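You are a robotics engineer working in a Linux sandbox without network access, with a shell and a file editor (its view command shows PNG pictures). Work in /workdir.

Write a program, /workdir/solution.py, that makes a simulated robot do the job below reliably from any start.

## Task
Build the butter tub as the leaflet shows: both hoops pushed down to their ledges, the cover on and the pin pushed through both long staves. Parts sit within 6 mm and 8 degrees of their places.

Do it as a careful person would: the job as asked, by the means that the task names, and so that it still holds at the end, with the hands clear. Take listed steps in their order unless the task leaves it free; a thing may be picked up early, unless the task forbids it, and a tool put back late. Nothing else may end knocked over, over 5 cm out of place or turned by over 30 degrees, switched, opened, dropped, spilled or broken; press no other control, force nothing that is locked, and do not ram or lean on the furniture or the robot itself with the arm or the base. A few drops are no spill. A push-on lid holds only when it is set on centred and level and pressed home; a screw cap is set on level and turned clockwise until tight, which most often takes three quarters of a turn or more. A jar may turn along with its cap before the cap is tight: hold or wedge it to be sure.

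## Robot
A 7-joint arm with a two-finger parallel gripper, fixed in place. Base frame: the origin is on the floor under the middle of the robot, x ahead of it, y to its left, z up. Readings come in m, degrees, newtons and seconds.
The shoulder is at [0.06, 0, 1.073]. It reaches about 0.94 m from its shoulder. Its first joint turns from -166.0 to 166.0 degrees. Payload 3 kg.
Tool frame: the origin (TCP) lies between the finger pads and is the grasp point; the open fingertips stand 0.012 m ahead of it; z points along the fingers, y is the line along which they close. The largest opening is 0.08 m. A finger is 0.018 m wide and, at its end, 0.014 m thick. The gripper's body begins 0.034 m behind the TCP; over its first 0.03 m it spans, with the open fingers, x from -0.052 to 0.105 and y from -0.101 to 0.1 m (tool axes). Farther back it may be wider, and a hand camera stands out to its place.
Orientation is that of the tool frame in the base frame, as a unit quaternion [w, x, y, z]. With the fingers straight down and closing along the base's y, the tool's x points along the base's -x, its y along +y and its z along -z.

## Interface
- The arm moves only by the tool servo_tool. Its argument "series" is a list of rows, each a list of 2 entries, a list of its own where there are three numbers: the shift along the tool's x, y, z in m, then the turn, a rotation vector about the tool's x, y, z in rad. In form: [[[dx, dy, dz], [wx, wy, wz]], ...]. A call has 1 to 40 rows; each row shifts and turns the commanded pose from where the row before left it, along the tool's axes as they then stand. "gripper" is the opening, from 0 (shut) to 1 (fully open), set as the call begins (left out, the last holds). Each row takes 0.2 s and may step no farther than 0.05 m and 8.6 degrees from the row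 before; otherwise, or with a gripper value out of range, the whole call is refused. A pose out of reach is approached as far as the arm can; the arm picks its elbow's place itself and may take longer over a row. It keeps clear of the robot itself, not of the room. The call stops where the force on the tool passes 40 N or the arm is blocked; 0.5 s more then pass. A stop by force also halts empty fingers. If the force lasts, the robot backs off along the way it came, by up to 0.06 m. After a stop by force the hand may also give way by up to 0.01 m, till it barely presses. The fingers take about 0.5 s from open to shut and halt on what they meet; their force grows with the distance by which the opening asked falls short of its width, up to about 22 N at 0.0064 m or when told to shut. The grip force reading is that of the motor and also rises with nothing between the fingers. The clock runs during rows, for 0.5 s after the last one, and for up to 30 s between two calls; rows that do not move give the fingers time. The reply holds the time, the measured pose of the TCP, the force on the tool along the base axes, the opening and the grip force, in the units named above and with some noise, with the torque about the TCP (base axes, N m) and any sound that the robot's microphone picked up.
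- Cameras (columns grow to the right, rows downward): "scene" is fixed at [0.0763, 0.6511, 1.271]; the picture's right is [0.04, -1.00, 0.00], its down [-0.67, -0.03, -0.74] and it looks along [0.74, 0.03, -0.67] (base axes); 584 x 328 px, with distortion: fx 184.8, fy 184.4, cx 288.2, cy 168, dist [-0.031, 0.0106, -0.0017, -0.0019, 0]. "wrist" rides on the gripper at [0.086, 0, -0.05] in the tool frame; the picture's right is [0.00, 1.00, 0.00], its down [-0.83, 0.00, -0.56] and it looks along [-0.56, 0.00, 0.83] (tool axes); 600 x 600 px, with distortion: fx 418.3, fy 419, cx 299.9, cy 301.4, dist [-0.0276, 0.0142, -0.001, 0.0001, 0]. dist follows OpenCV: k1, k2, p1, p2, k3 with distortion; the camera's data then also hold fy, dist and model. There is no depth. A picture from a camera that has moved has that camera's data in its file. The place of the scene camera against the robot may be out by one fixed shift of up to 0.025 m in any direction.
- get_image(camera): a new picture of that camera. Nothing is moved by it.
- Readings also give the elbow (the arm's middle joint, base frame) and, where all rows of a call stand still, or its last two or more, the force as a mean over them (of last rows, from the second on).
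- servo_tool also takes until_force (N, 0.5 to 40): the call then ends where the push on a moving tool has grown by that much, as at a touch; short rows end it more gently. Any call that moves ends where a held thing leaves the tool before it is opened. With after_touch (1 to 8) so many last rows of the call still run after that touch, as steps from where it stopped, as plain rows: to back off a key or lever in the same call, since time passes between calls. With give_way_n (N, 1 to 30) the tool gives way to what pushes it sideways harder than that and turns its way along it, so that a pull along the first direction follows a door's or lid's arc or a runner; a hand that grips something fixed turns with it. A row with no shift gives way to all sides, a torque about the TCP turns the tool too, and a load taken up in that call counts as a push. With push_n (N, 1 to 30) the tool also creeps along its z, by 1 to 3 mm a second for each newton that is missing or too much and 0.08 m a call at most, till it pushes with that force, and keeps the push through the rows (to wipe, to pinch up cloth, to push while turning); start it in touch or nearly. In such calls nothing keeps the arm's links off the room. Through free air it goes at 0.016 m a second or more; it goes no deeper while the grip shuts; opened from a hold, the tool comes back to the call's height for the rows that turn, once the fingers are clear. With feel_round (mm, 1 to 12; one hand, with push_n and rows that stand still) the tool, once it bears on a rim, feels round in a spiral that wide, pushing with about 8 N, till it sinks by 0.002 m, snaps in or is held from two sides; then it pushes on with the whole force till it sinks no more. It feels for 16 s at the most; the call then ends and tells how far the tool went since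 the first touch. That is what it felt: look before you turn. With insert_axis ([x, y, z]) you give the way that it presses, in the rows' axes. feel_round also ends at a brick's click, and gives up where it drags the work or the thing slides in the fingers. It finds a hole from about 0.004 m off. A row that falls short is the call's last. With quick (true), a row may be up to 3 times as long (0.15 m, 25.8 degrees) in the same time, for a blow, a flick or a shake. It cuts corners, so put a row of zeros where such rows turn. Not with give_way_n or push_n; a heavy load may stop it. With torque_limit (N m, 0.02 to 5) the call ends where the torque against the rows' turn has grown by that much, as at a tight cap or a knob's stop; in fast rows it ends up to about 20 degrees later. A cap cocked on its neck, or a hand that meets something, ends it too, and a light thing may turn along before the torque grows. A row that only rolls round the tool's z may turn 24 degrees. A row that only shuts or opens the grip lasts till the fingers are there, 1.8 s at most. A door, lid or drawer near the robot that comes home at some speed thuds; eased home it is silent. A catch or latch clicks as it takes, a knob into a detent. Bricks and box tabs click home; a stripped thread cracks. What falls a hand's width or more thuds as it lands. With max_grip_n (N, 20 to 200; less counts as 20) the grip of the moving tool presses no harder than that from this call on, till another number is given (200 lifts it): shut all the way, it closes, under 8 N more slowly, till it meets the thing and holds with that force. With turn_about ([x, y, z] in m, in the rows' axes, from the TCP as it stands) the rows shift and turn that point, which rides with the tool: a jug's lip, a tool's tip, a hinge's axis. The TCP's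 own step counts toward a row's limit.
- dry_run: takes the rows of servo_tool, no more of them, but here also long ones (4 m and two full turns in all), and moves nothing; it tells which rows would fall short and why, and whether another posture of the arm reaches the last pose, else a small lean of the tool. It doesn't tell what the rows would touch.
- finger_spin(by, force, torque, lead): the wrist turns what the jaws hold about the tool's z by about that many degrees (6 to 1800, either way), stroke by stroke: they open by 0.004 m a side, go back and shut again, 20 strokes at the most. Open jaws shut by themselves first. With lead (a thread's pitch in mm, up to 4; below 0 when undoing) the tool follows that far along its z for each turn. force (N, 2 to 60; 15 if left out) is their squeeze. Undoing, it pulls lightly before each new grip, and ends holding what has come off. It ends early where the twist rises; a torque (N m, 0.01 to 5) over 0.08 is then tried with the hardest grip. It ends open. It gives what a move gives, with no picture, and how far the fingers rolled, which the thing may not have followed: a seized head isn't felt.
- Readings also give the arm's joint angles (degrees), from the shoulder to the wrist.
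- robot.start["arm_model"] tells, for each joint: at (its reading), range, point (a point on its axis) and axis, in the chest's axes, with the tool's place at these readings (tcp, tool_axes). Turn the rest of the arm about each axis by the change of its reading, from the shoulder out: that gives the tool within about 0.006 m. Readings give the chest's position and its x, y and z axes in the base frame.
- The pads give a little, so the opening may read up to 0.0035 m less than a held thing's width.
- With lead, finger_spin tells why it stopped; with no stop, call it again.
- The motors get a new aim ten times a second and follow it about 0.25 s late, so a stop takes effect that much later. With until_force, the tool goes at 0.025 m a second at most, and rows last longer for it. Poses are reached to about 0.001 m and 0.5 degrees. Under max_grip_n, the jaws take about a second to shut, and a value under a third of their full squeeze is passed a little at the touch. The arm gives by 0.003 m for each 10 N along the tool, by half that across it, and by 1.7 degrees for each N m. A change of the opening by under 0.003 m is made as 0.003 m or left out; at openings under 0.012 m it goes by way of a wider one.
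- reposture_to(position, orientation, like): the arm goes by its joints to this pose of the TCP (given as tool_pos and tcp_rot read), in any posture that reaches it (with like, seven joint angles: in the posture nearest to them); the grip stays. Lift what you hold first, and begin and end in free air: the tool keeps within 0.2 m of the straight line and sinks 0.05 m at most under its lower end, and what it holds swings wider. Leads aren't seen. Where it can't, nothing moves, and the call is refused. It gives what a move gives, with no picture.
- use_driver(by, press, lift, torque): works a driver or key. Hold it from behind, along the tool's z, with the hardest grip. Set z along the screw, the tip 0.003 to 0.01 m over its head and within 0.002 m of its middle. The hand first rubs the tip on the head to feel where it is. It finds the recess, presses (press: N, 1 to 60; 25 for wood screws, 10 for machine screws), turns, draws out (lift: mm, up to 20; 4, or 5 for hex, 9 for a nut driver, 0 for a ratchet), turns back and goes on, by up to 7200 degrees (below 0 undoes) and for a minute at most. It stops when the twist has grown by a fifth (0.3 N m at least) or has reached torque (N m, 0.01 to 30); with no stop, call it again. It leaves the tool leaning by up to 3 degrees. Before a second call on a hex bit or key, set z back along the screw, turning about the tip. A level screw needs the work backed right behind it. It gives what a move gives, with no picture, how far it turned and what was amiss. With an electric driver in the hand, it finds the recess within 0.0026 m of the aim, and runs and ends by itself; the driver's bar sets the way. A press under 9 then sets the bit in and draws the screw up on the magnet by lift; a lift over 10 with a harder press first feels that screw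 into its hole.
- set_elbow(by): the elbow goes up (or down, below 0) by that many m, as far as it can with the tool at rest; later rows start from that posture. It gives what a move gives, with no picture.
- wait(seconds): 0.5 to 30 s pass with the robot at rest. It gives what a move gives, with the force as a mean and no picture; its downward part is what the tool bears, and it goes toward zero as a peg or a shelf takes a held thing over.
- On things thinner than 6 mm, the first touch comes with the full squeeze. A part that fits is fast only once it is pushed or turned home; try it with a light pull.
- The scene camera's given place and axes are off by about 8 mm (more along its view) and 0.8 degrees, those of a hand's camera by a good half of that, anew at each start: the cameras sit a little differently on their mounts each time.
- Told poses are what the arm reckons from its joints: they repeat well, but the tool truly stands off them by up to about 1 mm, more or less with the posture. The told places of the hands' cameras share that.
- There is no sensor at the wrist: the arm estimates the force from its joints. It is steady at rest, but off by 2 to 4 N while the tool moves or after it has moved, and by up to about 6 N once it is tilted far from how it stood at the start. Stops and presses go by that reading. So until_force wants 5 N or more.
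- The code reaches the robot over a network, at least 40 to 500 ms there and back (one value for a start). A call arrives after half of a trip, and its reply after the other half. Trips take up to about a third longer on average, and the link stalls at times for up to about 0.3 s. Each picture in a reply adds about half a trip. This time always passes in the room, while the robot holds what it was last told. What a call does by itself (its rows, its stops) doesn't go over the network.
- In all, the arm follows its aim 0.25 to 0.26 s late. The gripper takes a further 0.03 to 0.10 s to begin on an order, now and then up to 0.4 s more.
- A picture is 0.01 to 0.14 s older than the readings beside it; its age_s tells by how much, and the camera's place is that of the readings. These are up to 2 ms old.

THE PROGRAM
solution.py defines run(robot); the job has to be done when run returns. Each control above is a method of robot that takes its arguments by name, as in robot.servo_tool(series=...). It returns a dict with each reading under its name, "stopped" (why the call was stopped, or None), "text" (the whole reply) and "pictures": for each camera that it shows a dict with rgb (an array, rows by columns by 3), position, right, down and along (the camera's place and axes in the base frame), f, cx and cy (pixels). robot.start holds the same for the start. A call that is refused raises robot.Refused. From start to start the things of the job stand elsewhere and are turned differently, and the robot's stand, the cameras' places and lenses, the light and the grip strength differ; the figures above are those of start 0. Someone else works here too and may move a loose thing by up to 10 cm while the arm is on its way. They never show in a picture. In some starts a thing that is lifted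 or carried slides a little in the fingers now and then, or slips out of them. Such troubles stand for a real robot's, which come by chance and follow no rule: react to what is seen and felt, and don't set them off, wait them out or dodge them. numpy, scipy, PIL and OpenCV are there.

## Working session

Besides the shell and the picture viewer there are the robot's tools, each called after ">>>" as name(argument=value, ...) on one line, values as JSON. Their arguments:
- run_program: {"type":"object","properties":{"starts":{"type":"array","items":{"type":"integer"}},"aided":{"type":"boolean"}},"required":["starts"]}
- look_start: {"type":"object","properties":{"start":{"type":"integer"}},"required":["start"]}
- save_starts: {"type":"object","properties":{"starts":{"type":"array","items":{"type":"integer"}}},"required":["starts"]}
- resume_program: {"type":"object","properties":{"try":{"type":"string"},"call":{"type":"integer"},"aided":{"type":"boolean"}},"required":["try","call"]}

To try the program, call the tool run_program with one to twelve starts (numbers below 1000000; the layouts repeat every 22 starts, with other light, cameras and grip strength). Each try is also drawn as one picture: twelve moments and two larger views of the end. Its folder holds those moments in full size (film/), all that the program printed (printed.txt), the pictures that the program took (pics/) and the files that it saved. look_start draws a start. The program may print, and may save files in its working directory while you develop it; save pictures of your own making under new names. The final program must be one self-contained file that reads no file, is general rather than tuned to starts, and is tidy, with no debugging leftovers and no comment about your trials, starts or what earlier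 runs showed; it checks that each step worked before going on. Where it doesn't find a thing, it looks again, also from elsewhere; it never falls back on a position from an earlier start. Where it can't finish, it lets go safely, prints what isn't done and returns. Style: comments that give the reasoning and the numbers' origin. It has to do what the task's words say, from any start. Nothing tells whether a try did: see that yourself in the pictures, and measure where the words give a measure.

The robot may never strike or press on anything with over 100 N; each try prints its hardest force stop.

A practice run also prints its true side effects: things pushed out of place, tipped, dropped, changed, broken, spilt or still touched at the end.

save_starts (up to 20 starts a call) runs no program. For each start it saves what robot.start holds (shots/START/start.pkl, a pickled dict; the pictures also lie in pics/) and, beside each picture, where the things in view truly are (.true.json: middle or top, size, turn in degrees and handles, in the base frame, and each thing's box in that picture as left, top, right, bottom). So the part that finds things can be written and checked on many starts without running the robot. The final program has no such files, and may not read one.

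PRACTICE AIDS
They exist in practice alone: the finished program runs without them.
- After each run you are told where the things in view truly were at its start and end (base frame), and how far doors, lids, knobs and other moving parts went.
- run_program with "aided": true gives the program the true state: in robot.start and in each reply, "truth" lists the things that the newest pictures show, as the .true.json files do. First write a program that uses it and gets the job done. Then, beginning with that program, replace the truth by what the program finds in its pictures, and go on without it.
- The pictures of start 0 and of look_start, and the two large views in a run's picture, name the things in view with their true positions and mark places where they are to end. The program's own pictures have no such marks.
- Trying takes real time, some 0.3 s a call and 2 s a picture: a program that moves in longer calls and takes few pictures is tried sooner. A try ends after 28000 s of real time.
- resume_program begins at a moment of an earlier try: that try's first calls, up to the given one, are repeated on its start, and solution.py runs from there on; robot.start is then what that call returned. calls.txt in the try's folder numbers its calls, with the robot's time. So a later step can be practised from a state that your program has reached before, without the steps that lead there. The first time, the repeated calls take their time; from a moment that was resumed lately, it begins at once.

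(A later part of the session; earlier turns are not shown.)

```bash
cd /workdir/dev; wc -l src/*; cat src/70_scene.py
```

```text
   191 src/10_geometry.py
   220 src/20_parts.py
   145 src/30_arm.py
   339 src/40_vision.py
   498 src/50_finding.py
   194 src/60_motion.py
   444 src/70_scene.py
   327 src/80_grasps.py
   320 src/82_places.py
   239 src/84_plans.py
   332 src/86_hand.py
   158 src/90_job.py
  3407 total
# ------------------------------------------------------------------ what stands where

KIT = {LONG: 2, SHORT: 8, LIGHT_HOOP: 1, DARK_HOOP: 1, COVER: 1, PIN: 1}
STAVES, HOOPS = (LONG, SHORT), (LIGHT_HOOP, DARK_HOOP)
RACKS_MIDDLE = np.array([np.mean(RACK_SLOTS), np.mean(RACK_ROWS), 0]) * MM
# The staves' places in the leaflet's order: the two long ones, those at the back, those in front.
# Of the short ones, those beside a long one come first, while their other side is still free.
ORDER = (0, 5, 1, 4, 2, 3, 6, 9, 7, 8)
HOOPED_LEAN = -0.7      # degrees; a hoop draws the staves in till their joints are shut


def stave_for(k):
    """The kind of stave that belongs in the k-th of the ten places round the tub."""
    return SHORT if k % 5 else LONG


def below(z):
    return np.array([box((-2000, 2000), (-2000, 2000), (z / MM - 300, z / MM))])


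def sliding_in(views):
    """The stiffness for a fit of something that slides on a level. A single view cannot tell a turn."""
    return SLIDING * [1, 1, 1, 1, 1, 1 if len(views) > 1 else 1e4]


def out_from_shoulder(points):
    return norm((points - SHOULDER)[..., :2], axis=-1)


class Scene:
    """The parts as last seen, and the ways to look at them."""

    def __init__(self, arm):
        self.arm = arm
        self.tub = self.board = self.leaflet = None
        self.surveyed = False
        self.loose = []             # parts that lie about
        self.built = {}             # parts in their places, by the place's name
        self.pushed = set()         # the kinds of hoop that were felt on their ledges
        self.strays = np.zeros((0, 2, 3))       # edges of whatever else stands up from the table
        self.phantoms = []          # finds that close looks did not bear out
        self.slides = []            # from and to which poses parts were to be slid or pushed; none is made twice
        self.misses = []            # where a part would not go down
        self.rounds = 0             # how often it has looked round again
        self.views = []             # pictures taken since the hand last touched anything
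        # Till the table is known, the hand keeps above the height at which it started.
        self.unknown = below(min(arm.T[2, 3] - 0.04, SHOULDER[2] - 0.06))

    @property
    def floor(self):
        return self.tub.T[2, 3] - BOARD_THICKNESS

    @property
    def clutter(self):
        return np.concatenate([NO_BOXES] + [post(line, self.floor) for line in self.strays])

    def parts(self, *without):
        fixtures = [p for p in (self.tub, self.board, self.leaflet) if p]
        return [p for p in fixtures + self.loose + list(self.built.values()) if p not in without]

    def obstacles(self, *without):
        table = below(self.floor) if self.board else NO_BOXES
        return np.concatenate([ROBOT_BULK, table, self.unknown, self.clutter, boxes_of(self.parts(*without))])

    def missing(self, shape):
        return KIT[shape] - sum(p.shape is shape for p in self.parts())

    def on_board(self, *point):
        return apply(self.board.T, point)

    def look(self, eye, target, rolls=None):
        view = look(self.arm, eye, target, self.obstacles(), rolls)
        if view:
            self.views.append(view)
        return view

    def find_tub(self):
        """Sweep the hand camera round from on high till it shows the tub's bottom."""
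        tub = spot_tub(self.arm.picture())
        self.arm.servo(shifted(self.arm.T, max(0.03, SHOULDER[2] + 0.02 - self.arm.T[2, 3]) * UP))
        for reach, azimuth in [(r, a * DEG) for r in (0.55, 0.35, 0.75) for a in (20, 60, 100, -20, -60, -100)]:
            if tub.score > 0.55:
                break
            way = level_dir(azimuth)
            view = self.look(SHOULDER + 0.75 * reach * way + 0.16 * UP, SHOULDER + reach * way - 0.35 * UP)
            tub = spot_tub(view) if view else tub
        if tub.score <= 0.55:
            raise Trouble("the tub's bottom is not to be seen")
        self.tub = tub

    def find_board(self):
        """See the tub from several sides, which gives a first calibration; then find the board."""
        tub = self.tub
        # The leaflet on its stand is the tallest thing near the work, at 0.26 m.
        self.unknown = below(tub.T[2, 3] + 0.265)
        inward = heading(SHOULDER - tub.middle) + 0.4 * np.sin(2 * self.rounds)
        sightings = []
        for side, lean, roll in ((0, 0.17, 0), (75, 0.15, 70), (-75, 0.15, -70), (0, 0.01, 130), (0, 0.06, -130)):
            eye = tub.middle + lean * level_dir(inward + side * DEG) + 0.35 * UP
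            view = self.look(eye, tub.middle, (roll + np.array([0, -25, 25, -50, 50])) * DEG)
            own = view and spot_tub(view)
            if own and own.score > 0.5 and norm(own.middle - tub.middle) < 0.15:
                own.T = nearest_turn(own.T, (sightings[0][2] if sightings else own).T, 36 * DEG)
                sightings.append((0, view, own))
        if len(sightings) < 3:
            self.rounds += 1
            raise Trouble("the tub's bottom is not to be seen from enough sides")
        tub.T = sightings[0][2].T
        calibrate(self.arm.calibration, [tub], sightings)
        self.views = [view for _, view, _ in sightings]
        self.board = find_board(tub, self.views)
        if not self.board:
            self.rounds += 1
            raise Trouble("the board is not to be seen")
        tub.T = nearest_turn(tub.T, self.board.T, 36 * DEG)

    def recalibrate(self, views):
        """Many views of the racks and the tub fix the camera's place to a few tenths of a millimetre."""
        for reaches in ((10, 7, 4, 2), (7, 4, 2), (5, 3, 2)):
            parts = [self.tub, self.board]
            sightings = [(k, view, rate(fit(Part(p.shape, p.T), [view], reaches=reaches, stiffness=LOOSE / 4), [view]))
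                         for k, p in enumerate(parts) for view in views]
            calibrate(self.arm.calibration, parts, [s for s in sightings if s[2].score > 0.3])

    def scan(self, stations):
        """Look from each station; each later round stands 0.04 m off to another side."""
        aside = 0.04 * level_dir(2.4 * self.rounds) * (self.rounds > 0)
        for eye, target in stations:
            self.look(self.on_board(*eye) + aside, self.on_board(*target))

    def survey(self):
        """Look over the whole board and find the kit's parts and all that stands about."""
        self.find_tub()
        self.find_board()
        self.scan(RIGHT_STATIONS)
        self.recalibrate(self.views)
        self.leaflet = find_leaflet(space_lines(self.views, self.floor, self.floor + 0.3)[0], self.board)
        if self.leaflet:
            self.unknown = below(self.floor + 0.2)      # a long stave may stand anywhere
        self.scan(STAVE_STATIONS)
        self.recalibrate(self.views)
        self.search(self.views)
        self.comb()
        self.unknown, self.surveyed = NO_BOXES, True

    def comb(self):
        """The hand could run into a stave that stands unseen, so missing ones are sought first, most where odd edges show."""
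        spots = [self.on_board(x, y, 0) for x, y in product((-0.47, -0.33, -0.19, -0.05), (-0.13, 0.05))]
        while spots and any(self.missing(shape) > 0 for shape in STAVES):
            hints = np.concatenate([self.strays.reshape(-1, 3), [part.middle for part in self.parts()]])
            spots.sort(key=lambda spot: np.exp(-(norm((hints - spot)[:, :2], axis=1) / 0.1) ** 2).sum())
            self.look_round(spots.pop(), 0.16)

    def search(self, views):
        """Find the missing parts in these views; what else stands up in them is kept as clutter."""
        lines, votes = space_lines(views, self.floor - 4 * MM, self.floor + 0.3)
        near = (np.abs(apply(inv(self.board.T), lines.mean(1))[:, :2] - (-0.05, 0)) < (0.7, 0.35)).all(1)
        lines, votes = lines[near], votes[near]
        for shape, x in product((LIGHT_HOOP, DARK_HOOP, COVER), (0.3, -0.3)):
            if self.missing(shape):
                self.adopt([find_flat(shape, views, self.parts(), self.on_board(x, 0, 0), 0.38, self.floor)])
        # A false find of one kind must not end the search for the other.
        wanted = sum(max(0, self.missing(shape)) for shape in STAVES)
        if wanted:
            x, y = np.meshgrid(np.arange(-0.66, 0.36, 0.003), np.arange(-0.26, 0.26, 0.003))
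            grid = np.float32(apply(self.board.T, np.dstack([x, y, 0 * x])))
            self.adopt(find_staves(lines, views, self.parts(), self.floor, grid, wanted))
        if self.missing(PIN):
            self.adopt(find_pins(views, self.parts(), self.board))
        odd = (votes >= 3) & (lines[..., 2].max(1) > self.floor + 0.025) & unexplained(lines, self.parts(), 6 * MM)
        unseen = sum(view.shows(self.strays.mean(1)) for view in views) < 4
        self.strays = np.concatenate([lines[odd], self.strays[unseen & unexplained(self.strays, self.parts(), 6 * MM)]])

    def adopt(self, finds):
        """Take finds for parts of the kit. One that has proved false before has to be very clear."""
        for part in filter(None, finds):
            refuted = any(p.shape is part.shape and norm(p.middle - part.middle) < 0.015 for p in self.phantoms)
            if (part.shape in STAVES or self.missing(part.shape)) and (part.score > 0.55 or not refuted):
                self.loose.append(part)

    def review(self, views):
        """Bring the known parts up to date with these views, forget those that have gone, and seek the missing."""
        self.refit_board(showing(views, self.on_board(*RACKS_MIDDLE), 4))
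        near = showing(views, self.tub.middle + 0.1 * UP, 7)
        if len(near) > 2:
            for k in self.review_tub(near, 0.2):
                if LIGHT_HOOP not in self.built:        # staves within a hoop cannot go anywhere
                    self.forget(self.built[k])
        for part in self.loose + [self.built[shape] for shape in (COVER, PIN) if shape in self.built]:
            near = showing(views, part.middle, 6)
            if len(near) > 2 and not self.update(part, near, 0.36):
                self.forget(part)
        if len(views) > 2:
            self.search(views)
        self.sort_out()

    def review_tub(self, views, least):
        """Refit the tub, its staves and its hoops; gives the places of the staves that the views do not bear out."""
        found, doubtful = self.refit_tub(views), []
        # Staves that have settled in the groove may turn that fit by 2 degrees, so the floor counts more while it shows.
        bottom = self.refit(self.tub, views, (5, 3, 2, 2), SLIDING)
        if bottom.score > 0.45 and not self.pushed:
            self.tub.T = bottom.T
        for k in (0, 5) if COVER in self.built else range(10):
            shape, stave = stave_for(k), self.built.get(k)
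            if stave or self.missing(shape):
                cover = near_boxes(self.tub, views, solid(self.parts(stave)))
                fits = [rate(fit(Part(self.crown(k), groove_place(self, k, lean).T), views, cover, (5, 3, 2), SLIDING), views, cover)
                        for lean in ([HOOPED_LEAN] if self.pushed else (0, 2, -2, -4, -6, -8))]
                # An empty place scores about 0.1, a stave 0.4 to 0.8. Most staves stand upright.
                crown = max(fits, key=lambda f: f.score + 0.1 * (f is fits[0]))
                if crown.score > (least if stave else 0.4):
                    self.built[k] = stave = stave or Part(shape, crown.T)
                    stave.T, stave.score = crown.T, crown.score
                elif stave and crown.shown > 150:
                    doubtful.append(k)
        for shape in self.pushed:
            hoop = self.built[shape]
            hoop.T = self.tub.T @ pose(p=HOME[shape] * UP)
            hoop.T = self.refit(hoop, views, (3, 2), SLIDING).T
        if not self.refit_tub(views) and not found:
            raise Trouble("the tub is not to be seen")
        return doubtful

    def sort_out(self):
        """Parts that have come to their places count as built, and those that have left them as loose."""
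        others = self.loose + [self.built.pop(shape) for shape in (COVER, PIN) if shape in self.built]
        self.loose = []
        for part in others:
            name = place_of(self, part)
            if name is None or name in self.built:
                self.loose.append(part)
            else:
                self.built[name] = part

    def forget(self, part):
        self.loose = [p for p in self.loose if p is not part]
        self.built = {name: p for name, p in self.built.items() if p is not part}

    def rise(self):
        """Go up out of the work, and keep above it: a long stave may stand anywhere now."""
        self.views = []
        if self.arm.T[2, 3] < self.floor + 0.2:
            self.arm.feel(shifted(self.arm.T, (self.floor + 0.22 - self.arm.T[2, 3]) * UP), force=12, step=0.02)
        self.unknown = below(self.floor + 0.2)

    def look_round(self, point, wide=0.13):
        """Look at a place from all sides, from above anything that may stand there now."""
        self.rise()
        middle = np.r_[point[:2], self.floor + 0.02]
        start = heading(self.arm.T[:3, 3] - middle)
        for k in range(7):
            way = level_dir(start + k * 2 * np.pi / 7)
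            self.look(middle + wide * way + 0.31 * UP, middle + 0.25 * wide * way)
        self.review(self.views)
        self.unknown = NO_BOXES

    def look_into_tub(self):
        """Three pictures from above, which show the tops of all the staves; once there are hoops, more from the side."""
        top = self.tub.T[:3, 3] + SHORT_TOP * UP
        start, wide = heading(self.arm.T[:3, 3] - top), 0.14 if self.pushed else 0.09
        eyes = [top + wide * level_dir(start + k * 120 * DEG) + 0.21 * UP for k in range(3)]
        return list(filter(None, (self.look(eye, top - 0.02 * UP) for eye in eyes)))

    def look_at_holes(self):
        """Fit the long staves to pictures from where the pin comes, which show both holes."""
        holes = apply(self.tub.T, HOLE_HEIGHT * UP)
        eyes = [holes + self.tub.T[:3, :3] @ (0.15 * level_dir(a * DEG) + 0.09 * UP) for a in (-30, 0, 30)]
        views = list(filter(None, (self.look(eye, holes) for eye in eyes)))
        if len(views) > 1:
            self.review_tub(views, 0.3)
            for k in (0, 5):
                stave = self.built[k]
                crown = fit(Part(self.crown(k), stave.T), views, solid(self.parts(stave)), (4, 3, 2, 2), LEVEL)
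                stave.T = crown.T if norm(crown.middle - stave.middle) < 2.5 * MM else stave.T

    def look_everywhere(self):
        self.rise()
        self.rounds += 1
        self.scan(RIGHT_STATIONS + STAVE_STATIONS)
        self.review(self.views)
        self.unknown = NO_BOXES

    def inspect(self, part, count=2, distance=0.22):
        """Take close pictures of a part from sides that show much of it and lie well apart."""
        ways = np.array([np.cos(e) * level_dir(a) + np.sin(e) * UP
                         for e in (48 * DEG, 68 * DEG) for a in np.arange(10) * 36 * DEG])
        eyes = part.middle + distance * ways
        points, cover = apply(part.T, part.shape.points[::4]), boxes_of(self.parts(part, self.board, self.tub))
        merit = np.array([1 - hidden(eye, points, cover).mean() for eye in eyes])
        merit += 0.4 * np.abs(ways @ part.T[:3, 0]) * (part.shape in STAVES) - 8 * np.maximum(0, out_from_shoulder(eyes) - 0.7)
        views = []
        for _ in range(count + 3):
            spread = np.min([angle_between(ways, v.eye - part.middle) for v in views] + [np.full(len(ways), 45 * DEG)], 0)
            k = np.argmax(merit + 1.5 * spread - 0.4 * norm(eyes - self.arm.T[:3, 3], axis=1))
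            merit[k] = -np.inf
            views += filter(None, [self.look(eyes[k], part.middle)])
            if len(views) == count:
                break
        return views

    def refit(self, part, views, reaches=(5, 3, 2, 2), stiffness=LOOSE):
        """A copy of the part fitted to the views, with the other parts in the way."""
        cover = near_boxes(part, views, solid(self.parts(part)))
        return rate(fit(Part(part.shape, part.T), views, cover, reaches, stiffness), views, cover)

    def stand_under(self, shape, T):
        """The height of what an upright stave stands on. Its steps look alike, so pictures alone may miss it by 3 mm."""
        foot = T[:3, 3]
        if shape not in STAVES or T[2, 2] < np.cos(8 * DEG):
            return None
        in_tub = norm((foot - self.tub.T[:3, 3])[:2]) < 0.07
        height = self.floor + BOARD_THICKNESS * within(apply(inv(self.board.T), foot), BOARD_AREA) + GROOVE_FLOOR * in_tub
        return height if abs(foot[2] - height) < 7 * MM else None

    def sunken(self, part):
        """Whether the part would reach into the board or the table, by more than a fit can be off."""
        points = apply(part.T, part.shape.points)
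        ground = self.floor + BOARD_THICKNESS * within(apply(inv(self.board.T), points), BOARD_AREA, 6 * MM)
        return (points[:, 2] < ground - 4.5 * MM).any()

    def update(self, part, views, least=0.42):
        """Fit a part anew from where it was; False if the views do not bear it out there or close by."""
        cover = near_boxes(part, views, solid(self.parts(part)))

        def attempt(T, reaches):
            stand = self.stand_under(part.shape, T)
            if stand is None:
                return rate(fit(Part(part.shape, T), views, cover, reaches), views, cover)
            return rate(fit(Part(part.shape, shifted(T, (stand - T[2, 3]) * UP)), views, cover, reaches, STANDING), views, cover)

        fits = [attempt(part.T, (3, 2, 2)), attempt(part.T, (10, 7, 4, 3, 2, 2))]
        if max(f.score for f in fits) < 0.66:
            steps = [d * MM * axis for axis in part.T[:3, :3].T for d in (-7, 7)]
            steps += [d * MM * part.T[:3, 0 if part.shape is COVER else 2] for d in (-28, -16, 16, 28)]
            fits += ([way(part.T, views, cover) for way in (pin_by_tone, pin_by_edges)] if part.shape is PIN
                     else [attempt(shifted(part.T, step), (8, 5, 3, 2, 2)) for step in steps])
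        best = likeliest_fit([f for f in fits if not self.sunken(f)], part.T)
        if best and part.shape in STAVES and part in self.loose and len(views) > 1:
            rival = best_kind(best, views, cover)
            best = rival if rival.gain > 1.1 * best.gain and not self.sunken(rival) else best
        if best and best.shape is part.shape and best.score > least:
            part.T, part.score = best.T, best.score
            return True
        # A part that the others hide cannot be said to have gone.
        return attempt(part.T, ()).shown < 60 * len(views)

    def crown(self, k):
        return crown_shape(stave_for(k), tuple(side for side in (-1, 1) if (k + side) % 10 not in self.built))

    def whole_tub(self):
        """The tub's bottom and what shows of the parts on it, as one part. A hoop counts once it is down."""
        own = inv(self.tub.T)
        parts = {name: p for name, p in self.built.items() if name not in HOOPS or name in self.pushed}
        edges = [carried(own @ p.T, (self.crown(name) if p.shape in STAVES else p.shape).edges) for name, p in parts.items()
                 if p.shape is not SHORT or COVER not in parts]
        return Part(Shape("tub", edges + [BOTTOM.edges], BOTTOM.boxes, placed(own, solid([self.tub, *parts.values()]))), self.tub.T)

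    def refit_tub(self, views, cover=NO_BOXES):
        """The tub slides on the board at a nudge, and what is built on it goes along. False if it is not found.

        A single view, half filled by the held part, can only follow a shift of up to 3 mm; several find the tub farther off.
        """
        whole, several = self.whole_tub(), len(views) > 1
        cover = np.concatenate([cover, near_boxes(whole, views, solid(self.loose))])

        def attempt(T):
            return rate(fit(Part(whole.shape, T), views, cover, (5, 4, 3, 2, 2), sliding_in(views)), views, cover)

        tub = attempt(whole.T)
        if tub.shown < 400:
            return True
        if tub.score < (0.3 if several else 0.45):
            rivals = map(attempt, slid_poses(whole, views, 0.12 if several else 0.03, 32 * DEG * several))
            tub = max([tub, *rivals], key=lambda p: p.score + (0.04 if tub.score < 0.3 else 0.08) * (p is tub))
        if not self.built:      # the floor's ten flats look alike
            tub.T = nearest_turn(tub.T, self.board.T, 36 * DEG)
        self.tub.score = tub.score
        if tub.score < 0.22 if several else tub.score < 0.13 or norm(tub.middle - whole.middle) > 3 * MM:
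            return False
        for part in self.built.values():
            part.T = tub.T @ inv(self.tub.T) @ part.T
        self.tub.T = tub.T
        return True

    def refit_board(self, views, cover=NO_BOXES):
        """The board, too, may be pushed along with all that lies on it. It is known by its racks, if they are near."""
        board, cover = self.board, np.concatenate([cover, solid(self.parts(self.board))])
        views = [view for view in views if norm(view.eye - self.on_board(*RACKS_MIDDLE)) < 0.42]

        def attempt(T, reaches=(8, 5, 3, 2, 2)):
            return rate(fit(Part(RACKS, T), views, cover, reaches, sliding_in(views)), views, cover)

        unmoved = views and attempt(board.T, ())
        if not views or unmoved.shown < 800 or unmoved.score > 0.5:
            return
        racks = attempt(board.T)
        if racks.score < 0.45:      # by less than half the slots' spacing, since they look alike
            racks = max([racks] + [attempt(T) for T in slid_poses(unmoved, views, 0.026, 3 * DEG)], key=lambda p: p.gain)
        points = RACKS.points[np.concatenate([seen(unmoved, view, cover) for view in views])]
        moved = norm(apply(racks.T, points) - apply(unmoved.T, points), axis=1).mean()
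        if racks.score > max(0.45, unmoved.score + 0.15) and moved > 1.5 * MM:
            # A small shift may be an old one, and the tub is looked at far more often than the racks.
            kept = [self.leaflet] + [self.tub, *self.built.values()] * int(moved < 3 * MM)
            motion = racks.T @ inv(board.T)
            for part in [p for p in self.parts(*kept) if within(apply(inv(board.T), p.middle), BOARD_AREA)]:
                part.T = motion @ part.T

    def check(self, part):
        """Look closely at a part, unless that has just been done; if it has gone, look for it."""
        close = [v for v in self.views if norm(v.eye - part.middle) < 0.28 and angle_between(v.T[:3, 2], part.middle - v.eye) < 15 * DEG]
        views = close if len(close) > 1 else self.inspect(part)
        self.refit_board(views)
        if len(views) > 1 and self.update(part, views):
            part.doubts = 0
            return views
        part.doubts += 1
        if part.doubts > 1:
            self.forget(part)
            self.phantoms.append(part)
        self.look_round(part.middle)
        raise Trouble(f"the {part.shape.name} was not where it had been seen")


def post(line, floor):
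    """A box from the table up to a line in space."""
    way = (line[1] - line[0]) * [1, 1, 0]
    half = norm(way) / 2 / MM + 3
    return placed(pose(rot(2, heading(way)), (*line.mean(0)[:2], floor)),
                  np.array([box((-half, half), (-3, 3), (0, (line[:, 2].max() - floor) / MM + 2))]))


# Eye and target in the board's frame. These show the leaflet's stand and what lies right of the tub.
RIGHT_STATIONS = ([((x, -0.08, 0.39), (0.9 * x, 0.16, 0.03)) for x in (0.0, 0.15, 0.3, 0.45)]
                  + [((x, -0.2, 0.36), (0.9 * x + 0.05, -0.1, 0)) for x in (0.55, 0.42)]
                  + [((x, -0.26, 0.37), (x + 0.03, -0.08, 0)) for x in (0.28, 0.12)])
# Slanting views from the front and along the racks, which show standing
# staves, and views from above. Neighbours are some 0.13 m apart, so that each place is in five or more of them.
STAVE_STATIONS = ([((x, -0.34, 0.31), (x - 0.02, -0.06, 0.02)) for x in (0.0, -0.14, -0.28, -0.42)]
                  + [((-0.58, -0.22, 0.33), (-0.42, -0.06, 0.02))]
                  + [((x, -0.1, 0.37), (x - 0.03, -0.04, 0)) for x in (-0.52, -0.39, -0.26, -0.13)]
                  + [((-0.06, 0.0, 0.3), (-0.28, 0.0, 0.02))]
                  + [((x, 0.06, 0.35), (x - 0.03, 0.05, 0)) for x in (-0.18, -0.31, -0.44)]
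                  + [((-0.5, 0.0, 0.31), (-0.26, 0.0, 0.02))])
```

```bash
cd /workdir/dev; cat src/84_plans.py; cat t4.py; cat lib.py; cat ed.py
```

```text
# ------------------------------------------------------------------ choosing the next move


@dataclass
class Move:
    """A part to be carried by a plan (the holds to take it and to set it down), slid by a run of motions, or pushed by a step."""

    part: Part
    end: np.ndarray
    plan: list = None
    motions: np.ndarray = None
    sinks: bool = False
    step: np.ndarray = None


@contextmanager
def supposing(part, T):
    actual, part.T = part.T, T
    try:
        yield
    finally:
        part.T = actual


def carry(scene, part, places, then=None, extra=NO_BOXES):
    """The best move of the part to one of the places after which then() holds. With places None, any way to take it."""
    obstacles = np.concatenate([scene.obstacles(part), extra])
    starts, grasps = picks(part, scene.parts(part), obstacles)
    if not starts or places is None:
        plan = cheapest([starts], obstacles)
        return plan and Move(part, part.T, plan)
    ends = drops(part.shape, grasps, places() if callable(places) else places, obstacles)
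    for _ in range(5):
        plan = cheapest([starts, ends], obstacles)
        if not plan:
            break
        with supposing(part, plan[1].T):
            good = then is None or then()
        laden = np.concatenate([hand_boxes(plan[0].width), placed(inv(plan[0].grasp), part.shape.boxes)])
        if good and route(plan[0].q_laden, plan[1].q_laden, laden, obstacles) is not None:
            return Move(part, plan[1].T, plan)
        # Where only the way is lacking, the place is still tried with the hand standing otherwise.
        ends = [hold for hold in ends if not close_to(hold.T, plan[1].T, 0.02, 20 * DEG)
                or good and apart(hold.grasp, plan[1].grasp)[1] > 20 * DEG]
    return None


def lies(part):
    return part.shape is COVER or (part.shape not in HOOPS and abs(part.T[2, 2]) < 0.5)


def among(T, poses):
    return any(close_to(T, other, 0.015, 14 * DEG) for other in poses)


def slide(scene, part, then):
    """The shortest slide of a lying part after which then() holds.

    A stave that leans on its side, by over 27 degrees, would tip when pressed, so it is pushed if that can be done.
    """
    push = part.shape in STAVES and abs(part.T[2, 1]) > 0.45 and nudge(scene, part)
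    if push:
        return push
    refused = [end for _, end in scene.slides]
    for motions, end, sinks in slides(scene, part) if lies(part) else ():
        if len(refused) > len(scene.slides) + 60:
            break
        if not among(end, refused):
            with supposing(part, end):
                good = then()
            if good and sliding_path(scene, part, motions):
                return Move(part, end, motions=motions, sinks=sinks)
            refused.append(end)
    return None


def nudge(scene, part):
    """The best push for a lying part. It is less sure in its outcome than a slide, but also moves a part that is wedged."""
    for step in nudges(scene, part)[:20] if lies(part) else ():
        end = shifted(part.T, step)
        if not among(end, [end for _, end in scene.slides]) and nudging_path(scene, part, step):
            return Move(part, end, step=step)
    return None


def stations(scene, part):
    """Where a part can wait: a stave in a slot, the others on the board."""
    return slot_places(scene, part) if part.shape in STAVES else lying_places(scene, part)


def first(moves):
    return next(filter(None, moves), None)


def uppermost(parts):
    return sorted(parts, key=lambda p: 0.02 * len(p.failed) - p.middle[2])


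def moves_toward(scene, parts, goals):
    """Ever longer ways to bring one of the parts to a goal; the first move of each, or None."""
    def ready(part):
        return carry(scene, part, goals)

    def nearly_ready(part):
        return carry(scene, part, lambda: goals + stations(scene, part))

    for part in parts:
        yield ready(part)
    for part in parts:
        yield carry(scene, part, lambda: stations(scene, part), lambda: ready(part))
    for part in (p for p in parts if p.shape in STAVES and not nearly_ready(p)):
        yield carry(scene, part, lambda: lying_places(scene, part), lambda: nearly_ready(part))


def set_aside(scene, part, avoid, then=None):
    """A move that takes a part well away from a point."""
    def away(places):
        for place in places:
            place.cost += 2 * np.exp(-norm((place.T[:3, 3] - avoid)[:2]) / 0.12)
        return [place for place in places if norm((apply(place.T, part.shape.middle) - part.middle)[:2]) > 0.03]

    return ((part.shape in STAVES and carry(scene, part, lambda: away(slot_places(scene, part)), then))
            or carry(scene, part, lambda: away(lying_places(scene, part, [avoid])), then))


def neighbours(scene, part, reach=0.14):
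    """The loose parts round a part, the nearest first; those that were moved before come later."""
    near = [(gaps(part.boxes, other.boxes, reach).min(), other) for other in scene.loose if other is not part]
    return [other for gap, other in sorted(near, key=lambda n: n[0] + 0.04 * n[1].shoves)
            if gap < reach and other.shoves < 3]


def shove(scene, other, part, then=None):
    move = set_aside(scene, other, part.middle, then)
    other.shoves += bool(move)
    return move


def making_room(scene, part, wanted):
    """A move for a neighbour without which wanted() would find a move for the part."""
    for other in neighbours(scene, part)[:4]:
        with supposing(other, shifted(other.T, UP)):
            helps = wanted()
        move = helps and shove(scene, other, part, wanted)
        if move:
            return move
    return None


def openness(scene, part):
    """How far a part lies from the tall things, less how far it lies beyond easy reach."""
    tall = np.concatenate([finished_tub(scene), boxes_of(filter(None, [scene.leaflet]))])
    return min(point_gaps(part.middle[None], tall).min(), 0.2) - max(0, out_from_shoulder(part.middle) - 0.7)


def moves_to_free(scene, parts):
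    """Moves that let the hand get at one of the parts: by sliding or pushing it, or by taking its neighbours away."""
    def freeing_slide(part):
        return slide(scene, part, lambda: carry(scene, part, None))

    def slide_to_the_open(part):
        before = openness(scene, part)
        return slide(scene, part, lambda: openness(scene, part) > before + 0.015)

    shut_in = [part for part in parts if not carry(scene, part, None)] or parts
    for part in shut_in:        # after two slides that have left it where it was, pushes and slides take turns
        in_vain = sum(among(part.T, [start]) for start, _ in scene.slides)
        if in_vain and in_vain % 2 == 0:
            yield nudge(scene, part)
    for part in shut_in:
        yield making_room(scene, part, partial(carry, scene, part, None))
    for part in shut_in:
        for other in neighbours(scene, part, 2 * MM):
            if other.middle[2] > part.middle[2]:
                yield shove(scene, other, part)
        yield freeing_slide(part)
    for part in shut_in:
        yield making_room(scene, part, partial(freeing_slide, part))
    for part in shut_in:
        for other in neighbours(scene, part):
            if other.middle[2] > scene.floor + 0.04 or other in neighbours(scene, part, 0.04):
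                yield shove(scene, other, part)
    for part in shut_in:
        for other in neighbours(scene, part, 0.05):
            yield freeing_slide(other)
    yield from map(slide_to_the_open, shut_in)
    for part in shut_in + [other for part in shut_in for other in neighbours(scene, part, 0.01)]:
        yield nudge(scene, part)


def next_move(scene, shape, goals):
    """The next move toward one of the goals, or None. Where the hand has no room there, it is made, or the margins are cut."""
    def has_room(*without):
        obstacles = scene.obstacles(*without)
        return cheapest([drops(shape, grasps_of(shape), goals, obstacles)], obstacles)

    parts = uppermost(p for p in scene.loose if p.shape is shape)
    move = first(moves_toward(scene, parts, goals))
    if not move and not has_room():
        if has_room(*scene.loose):
            return first(set_aside(scene, other, scene.tub.middle, has_room) for other in neighbours(scene, scene.tub, 0.2))
        for goal in goals:
            goal.squeeze = 2.5 * MM
        if not has_room():
            return None
        move = first(moves_toward(scene, parts, goals))
    return move or first(moves_to_free(scene, parts))


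def clearing_move(scene):
    """A move for a part that the tub's staves would touch, or would shut in, while there is still room to get at it."""
    tub = finished_tub(scene)

    def stays_free(part):
        return gaps(part.boxes, tub).min() > 0.025 and carry(scene, part, None, extra=tub)

    def way_clear(part, near):
        then = partial(stays_free, part)
        return set_aside(scene, part, scene.tub.middle, then) or (near and slide(scene, part, then))

    for part in uppermost(p for p in scene.loose if p.shoves < 3):
        gap = gaps(part.boxes, tub, 0.15).min()
        if gap < 0.15 and not stays_free(part):
            move = way_clear(part, gap < 0.05)
            part.shoves += bool(move)
            move = move or (gap < 0.05 and making_room(scene, part, partial(way_clear, part, True)))
            if move:
                return move
    return None


def dismantling_move(scene):
    """A move for a stave that has fallen into the tub or is shut in by it. Till there is one, the tub's staves go back to the racks."""
    middle = scene.tub.middle
    for part in scene.loose:
        if part.shape in STAVES and norm((part.middle - middle)[:2]) < (0.2 if part.stuck else 0.07):
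            return (set_aside(scene, part, middle) or part.stuck and slide(scene, part, partial(carry, scene, part, None))
                    or first(set_aside(scene, scene.built[k], middle) for k in ORDER[::-1] if k in scene.built))
    return None
from lib import *
run='053_start302'
j=cp(run,434); s=j.scene
for p in s.parts(): print(describe(s,p))
print('strays',apply(inv(s.board.T),s.strays.reshape(-1,3)).reshape(-1,2,3)*1e3)
for k in (1,4,2,3,6,9):
    goals=groove_places(s,k)
    for name,obs in (('all',s.obstacles()),('noloose',s.obstacles(*s.loose)),('noleaf',s.obstacles(s.leaflet))):
        for sq in (0,2.5*MM):
            for g in goals: g.squeeze=sq
            D=drops(SHORT,grasps_of(SHORT),goals,obs); pl=cheapest([D],obs)
            print(k,name,sq,len(D),pl and (pl[0].grasp[:3,3].round(3),pl[0].grasp[:3,2].round(2),round(pl[0].cost,2)))
import glob,json,os,sys,time,pickle
os.environ.setdefault('OMP_NUM_THREADS','1'); os.environ.setdefault('OPENBLAS_NUM_THREADS','1')
for _f in sorted(glob.glob('/workdir/dev/src/*.py')):
    exec(compile(open(_f).read(),_f,'exec'))
from mont import mont
np.set_printoptions(precision=4,suppress=True,linewidth=170)
SCANS=['007_start0','007_start7']+['008_start%d'%s for s in (111,112,113,114,115,119,120,121,123,128)]
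def load(run,mount=None,opening=0.08,only=None):
    mount=mount or Calibration(); out=[]; qs={}
    if os.path.exists(f'/workdir/runs/{run}/q.txt'):
        m=picmap(run); qs={m[c]:(np.array(q)*DEG,g) for c,q,g in map(json.loads,open(f'/workdir/runs/{run}/q.txt')) if c in m}
    for f in sorted(glob.glob(f'/workdir/runs/{run}/pics/*_wrist.png'),key=lambda f:int(f.split('/')[-1].split('_')[0])):
        name=int(f.split('/')[-1].split('_')[0])
        if only is not None and name not in only: continue
        p=json.load(open(f[:-4]+'.json')); p['rgb']=cv2.imread(f)[...,::-1].copy()
        if name in qs: q,g=qs[name]
        else:
            q=postures(pose(Rotation.from_matrix(np.column_stack([p[k] for k in ("right","down","along")])).as_matrix(),p['position'])@inv(CAMERA)); q=q[0] if len(q) else np.zeros(7); g=opening
        v=View(p,mount,q,opening and g); v.name=name; out.append(v)
    return out
def views(run,cal,a,b):
    m=picmap(run); return load(run,cal,only=[m[c] for c in m if a<=c<=b])
def truth(run): return json.load(open(f'/workdir/runs/{run}/truth.json'))
COLS=[(0,255,255),(255,255,0),(255,0,255),(0,255,0),(0,0,255),(255,128,0),(0,128,255),(255,255,255),(128,255,128),(255,128,128)]
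def draw(view,parts,scale=1,centre=None,half=None,lines=(),cover=True,labels=False):
    if centre is None: o=np.zeros(2); size=view.size
    else: o=view.pixels(np.asarray(centre,float))-half; size=np.array([2*half,2*half])
    M=np.array([[scale,0,-o[0]*scale],[0,scale,-o[1]*scale]],float)
    im=cv2.warpAffine(np.uint8(cv2.transform(np.float32(view.colour),np.linalg.inv(COLOUR_MIX)/64).clip(0,255))[...,::-1].copy(),M,tuple(int(x) for x in size*scale),flags=cv2.INTER_CUBIC)
    def seg(a,b,c):
        a,b=[np.clip((view.pixels(x)-o)*scale*16,-1e6,1e6).astype(int) for x in (a,b)]
        for p,q in zip(a,b): cv2.line(im,tuple(p.tolist()),tuple(q.tolist()),c,1,cv2.LINE_AA,4)
    for k,p in enumerate(parts):
        i=seen(p,view,boxes_of([q for q in parts if q is not p and q.shape not in (BOARD,BOTTOM)]) if cover else NO_BOXES); s=p.shape
        d=s.along[i]*s.length[i,None]*0.3
        seg(apply(p.T,s.points[i]-d),apply(p.T,s.points[i]+d),COLS[k%10])
        if labels:
            u=(view.pixels(p.middle)-o)*scale
            if np.abs(u).max()<1e4: cv2.putText(im,str(k),(int(u[0]),int(u[1])),0,0.5,COLS[k%10],2)
    if len(lines): seg(lines[:,0],lines[:,1],(0,0,255))
    return im
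def scan(r):
    off,tubT,bT,k=pickle.load(open(f'/workdir/runs/{r}/cal.pkl','rb')); m=Calibration(); m.mount=off
    return load(r,m)[k:],Part(BOTTOM,tubT),Part(BOARD,bT)
def tcentre(p): return apply(p.T,(0.007,0,p.shape.height/2))
def compare(staves,T,verbose=True):
    T=[x for x in T if x['name'].endswith('stave')]; used=set(); out=[]
    for k,p in enumerate(staves):
        d=[norm(tcentre(p)-x['centre']) for x in T]; j=int(np.argmin(d)); x=T[j]
        tilt=np.degrees(np.arccos(p.T[2,2])); yaw=heading(p.T[:3,0])/DEG
        ok=d[j]<0.004 and x['name']==p.shape.name and abs(tilt-x['tilt'])<2.5
        if ok: used.add(j)
        out.append(f"{k}:{'ok' if ok else 'BAD'} {p.shape.name[0]} s{p.score:.2f} l{getattr(p,'lead',0):.2f} d{d[j]*1e3:.1f} t{tilt:.0f}/{x['tilt']}"+(f" g{p.gain:.0f} b{p.face[0]:.2f} c{p.face[1][0]:.0f},{p.face[1][1]/p.face[1][0]:.2f},{p.face[1][2]/p.face[1][0]:.2f}" if hasattr(p,'face') else ''))
    if verbose: print('  ',' | '.join(out if verbose==2 else [o for o,p in zip(out,staves) if 'BAD' in o or p.score<0.62]))
    miss=[x for j,x in enumerate(T) if j not in used]
    print('   missed',[(x['name'][0],x['centre'],x['tilt']) for x in miss])
SH={s.name:s for s in (SHORT,LONG,LIGHT_HOOP,DARK_HOOP,COVER,PIN,BOTTOM,BOARD)}
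def ref(r): return [Part(SH[n],T) for n,T in pickle.load(open(f'/workdir/runs/{r}/ref.pkl','rb'))]
def residuals(items,key):
    """items: (part, view, cover). key(point mm, along)->group; prints the shift of each group in the part's frame"""
    G={}
    for p,v,cov in items:
        f=matches(p,v,cov,3)
        if not f: continue
        i,P,n,off,cl,_=f; g=pull(v,P,n)@p.T[:3,:3]
        for k,gg,o,c in zip(i,g,off,cl):
            kk=key(p.shape.points[k]*1e3,p.shape.along[k])
            if kk is not None: G.setdefault(kk,[]).append(np.r_[gg,o,c])
    for k in sorted(G):
        A=np.array(G[k]); st,H=robust_step(A[:,:3]*1e-3,A[:,3],A[:,4],np.ones(3)*1,0.7)
        print(k,len(A),'clear %.2f'%A[:,4].mean(),st.round(2),'res %.2f'%np.median(np.abs(A[:,:3]*1e-3@st-A[:,3])[A[:,4]>0.5]) if (A[:,4]>0.5).any() else '')
def planim(b,lines=(),boxes=NO_BOXES,title='',k=430):
    im=np.full((int(.85*k),int(1.4*k),3),255,np.uint8); Bi=inv(b.T)
    px=lambda P:(np.c_[(P[:,0]+.7)*k,(0.55-P[:,1])*k]).astype(np.int32)
    col=lambda z:tuple(int(c) for c in cv2.applyColorMap(np.uint8([[np.clip(z/0.27*255+15,0,255)]]),cv2.COLORMAP_JET)[0,0])
    for tips in sorted(corners(boxes),key=lambda t:t[:,2].max()):
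        X=apply(Bi,tips); cv2.polylines(im,[cv2.convexHull(px(X))],True,col(X[:,2].max()),1)
    for l in lines:
        X=apply(Bi,l); u=px(X); cv2.line(im,tuple(u[0].tolist()),tuple(u[1].tolist()),col(X[:,2].mean()),1,cv2.LINE_AA)
    u=px(apply(Bi,SHOULDER[None]))[0]; cv2.circle(im,tuple(u.tolist()),int(.79*k),(200,200,200))
    cv2.putText(im,title,(5,15),0,0.5,(0,0,0)); cv2.rectangle(im,(0,0),(im.shape[1]-1,im.shape[0]-1),(0,0,0)); return im
exec(compile(open('/workdir/dev/devkit.py').read(),'devkit','exec'))
def cp(run,n):
    return restore(f'/workdir/runs/{run}/cp_{n}.pkl',None)
def picmap(run):
    calls=[int(l.split()[0]) for l in open(f'/workdir/runs/{run}/calls.txt') if 'get_image' in l]
    names=sorted(int(f.split('/')[-1].split('_')[0]) for f in glob.glob(f'/workdir/runs/{run}/pics/*_wrist.png'))
    names=[n for n in names if n>0]
    return dict(zip(calls[::-1],names[::-1]))
def pic(run,n,mount,opening=0.008):
    return load(run,mount,opening,only=[picmap(run)[n]])[0]
def edit(path, *pairs):
    s=open('/workdir/dev/'+path).read()
    for old,new in pairs:
        if isinstance(old,tuple):
            i=s.index(old[0]); j=s.index(old[1],i) if old[1] else len(s); s=s[:i]+new+s[j:]
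        else:
            assert old in s,(path,old); s=s.replace(old,new)
    open('/workdir/dev/'+path,'w').write(s)
```

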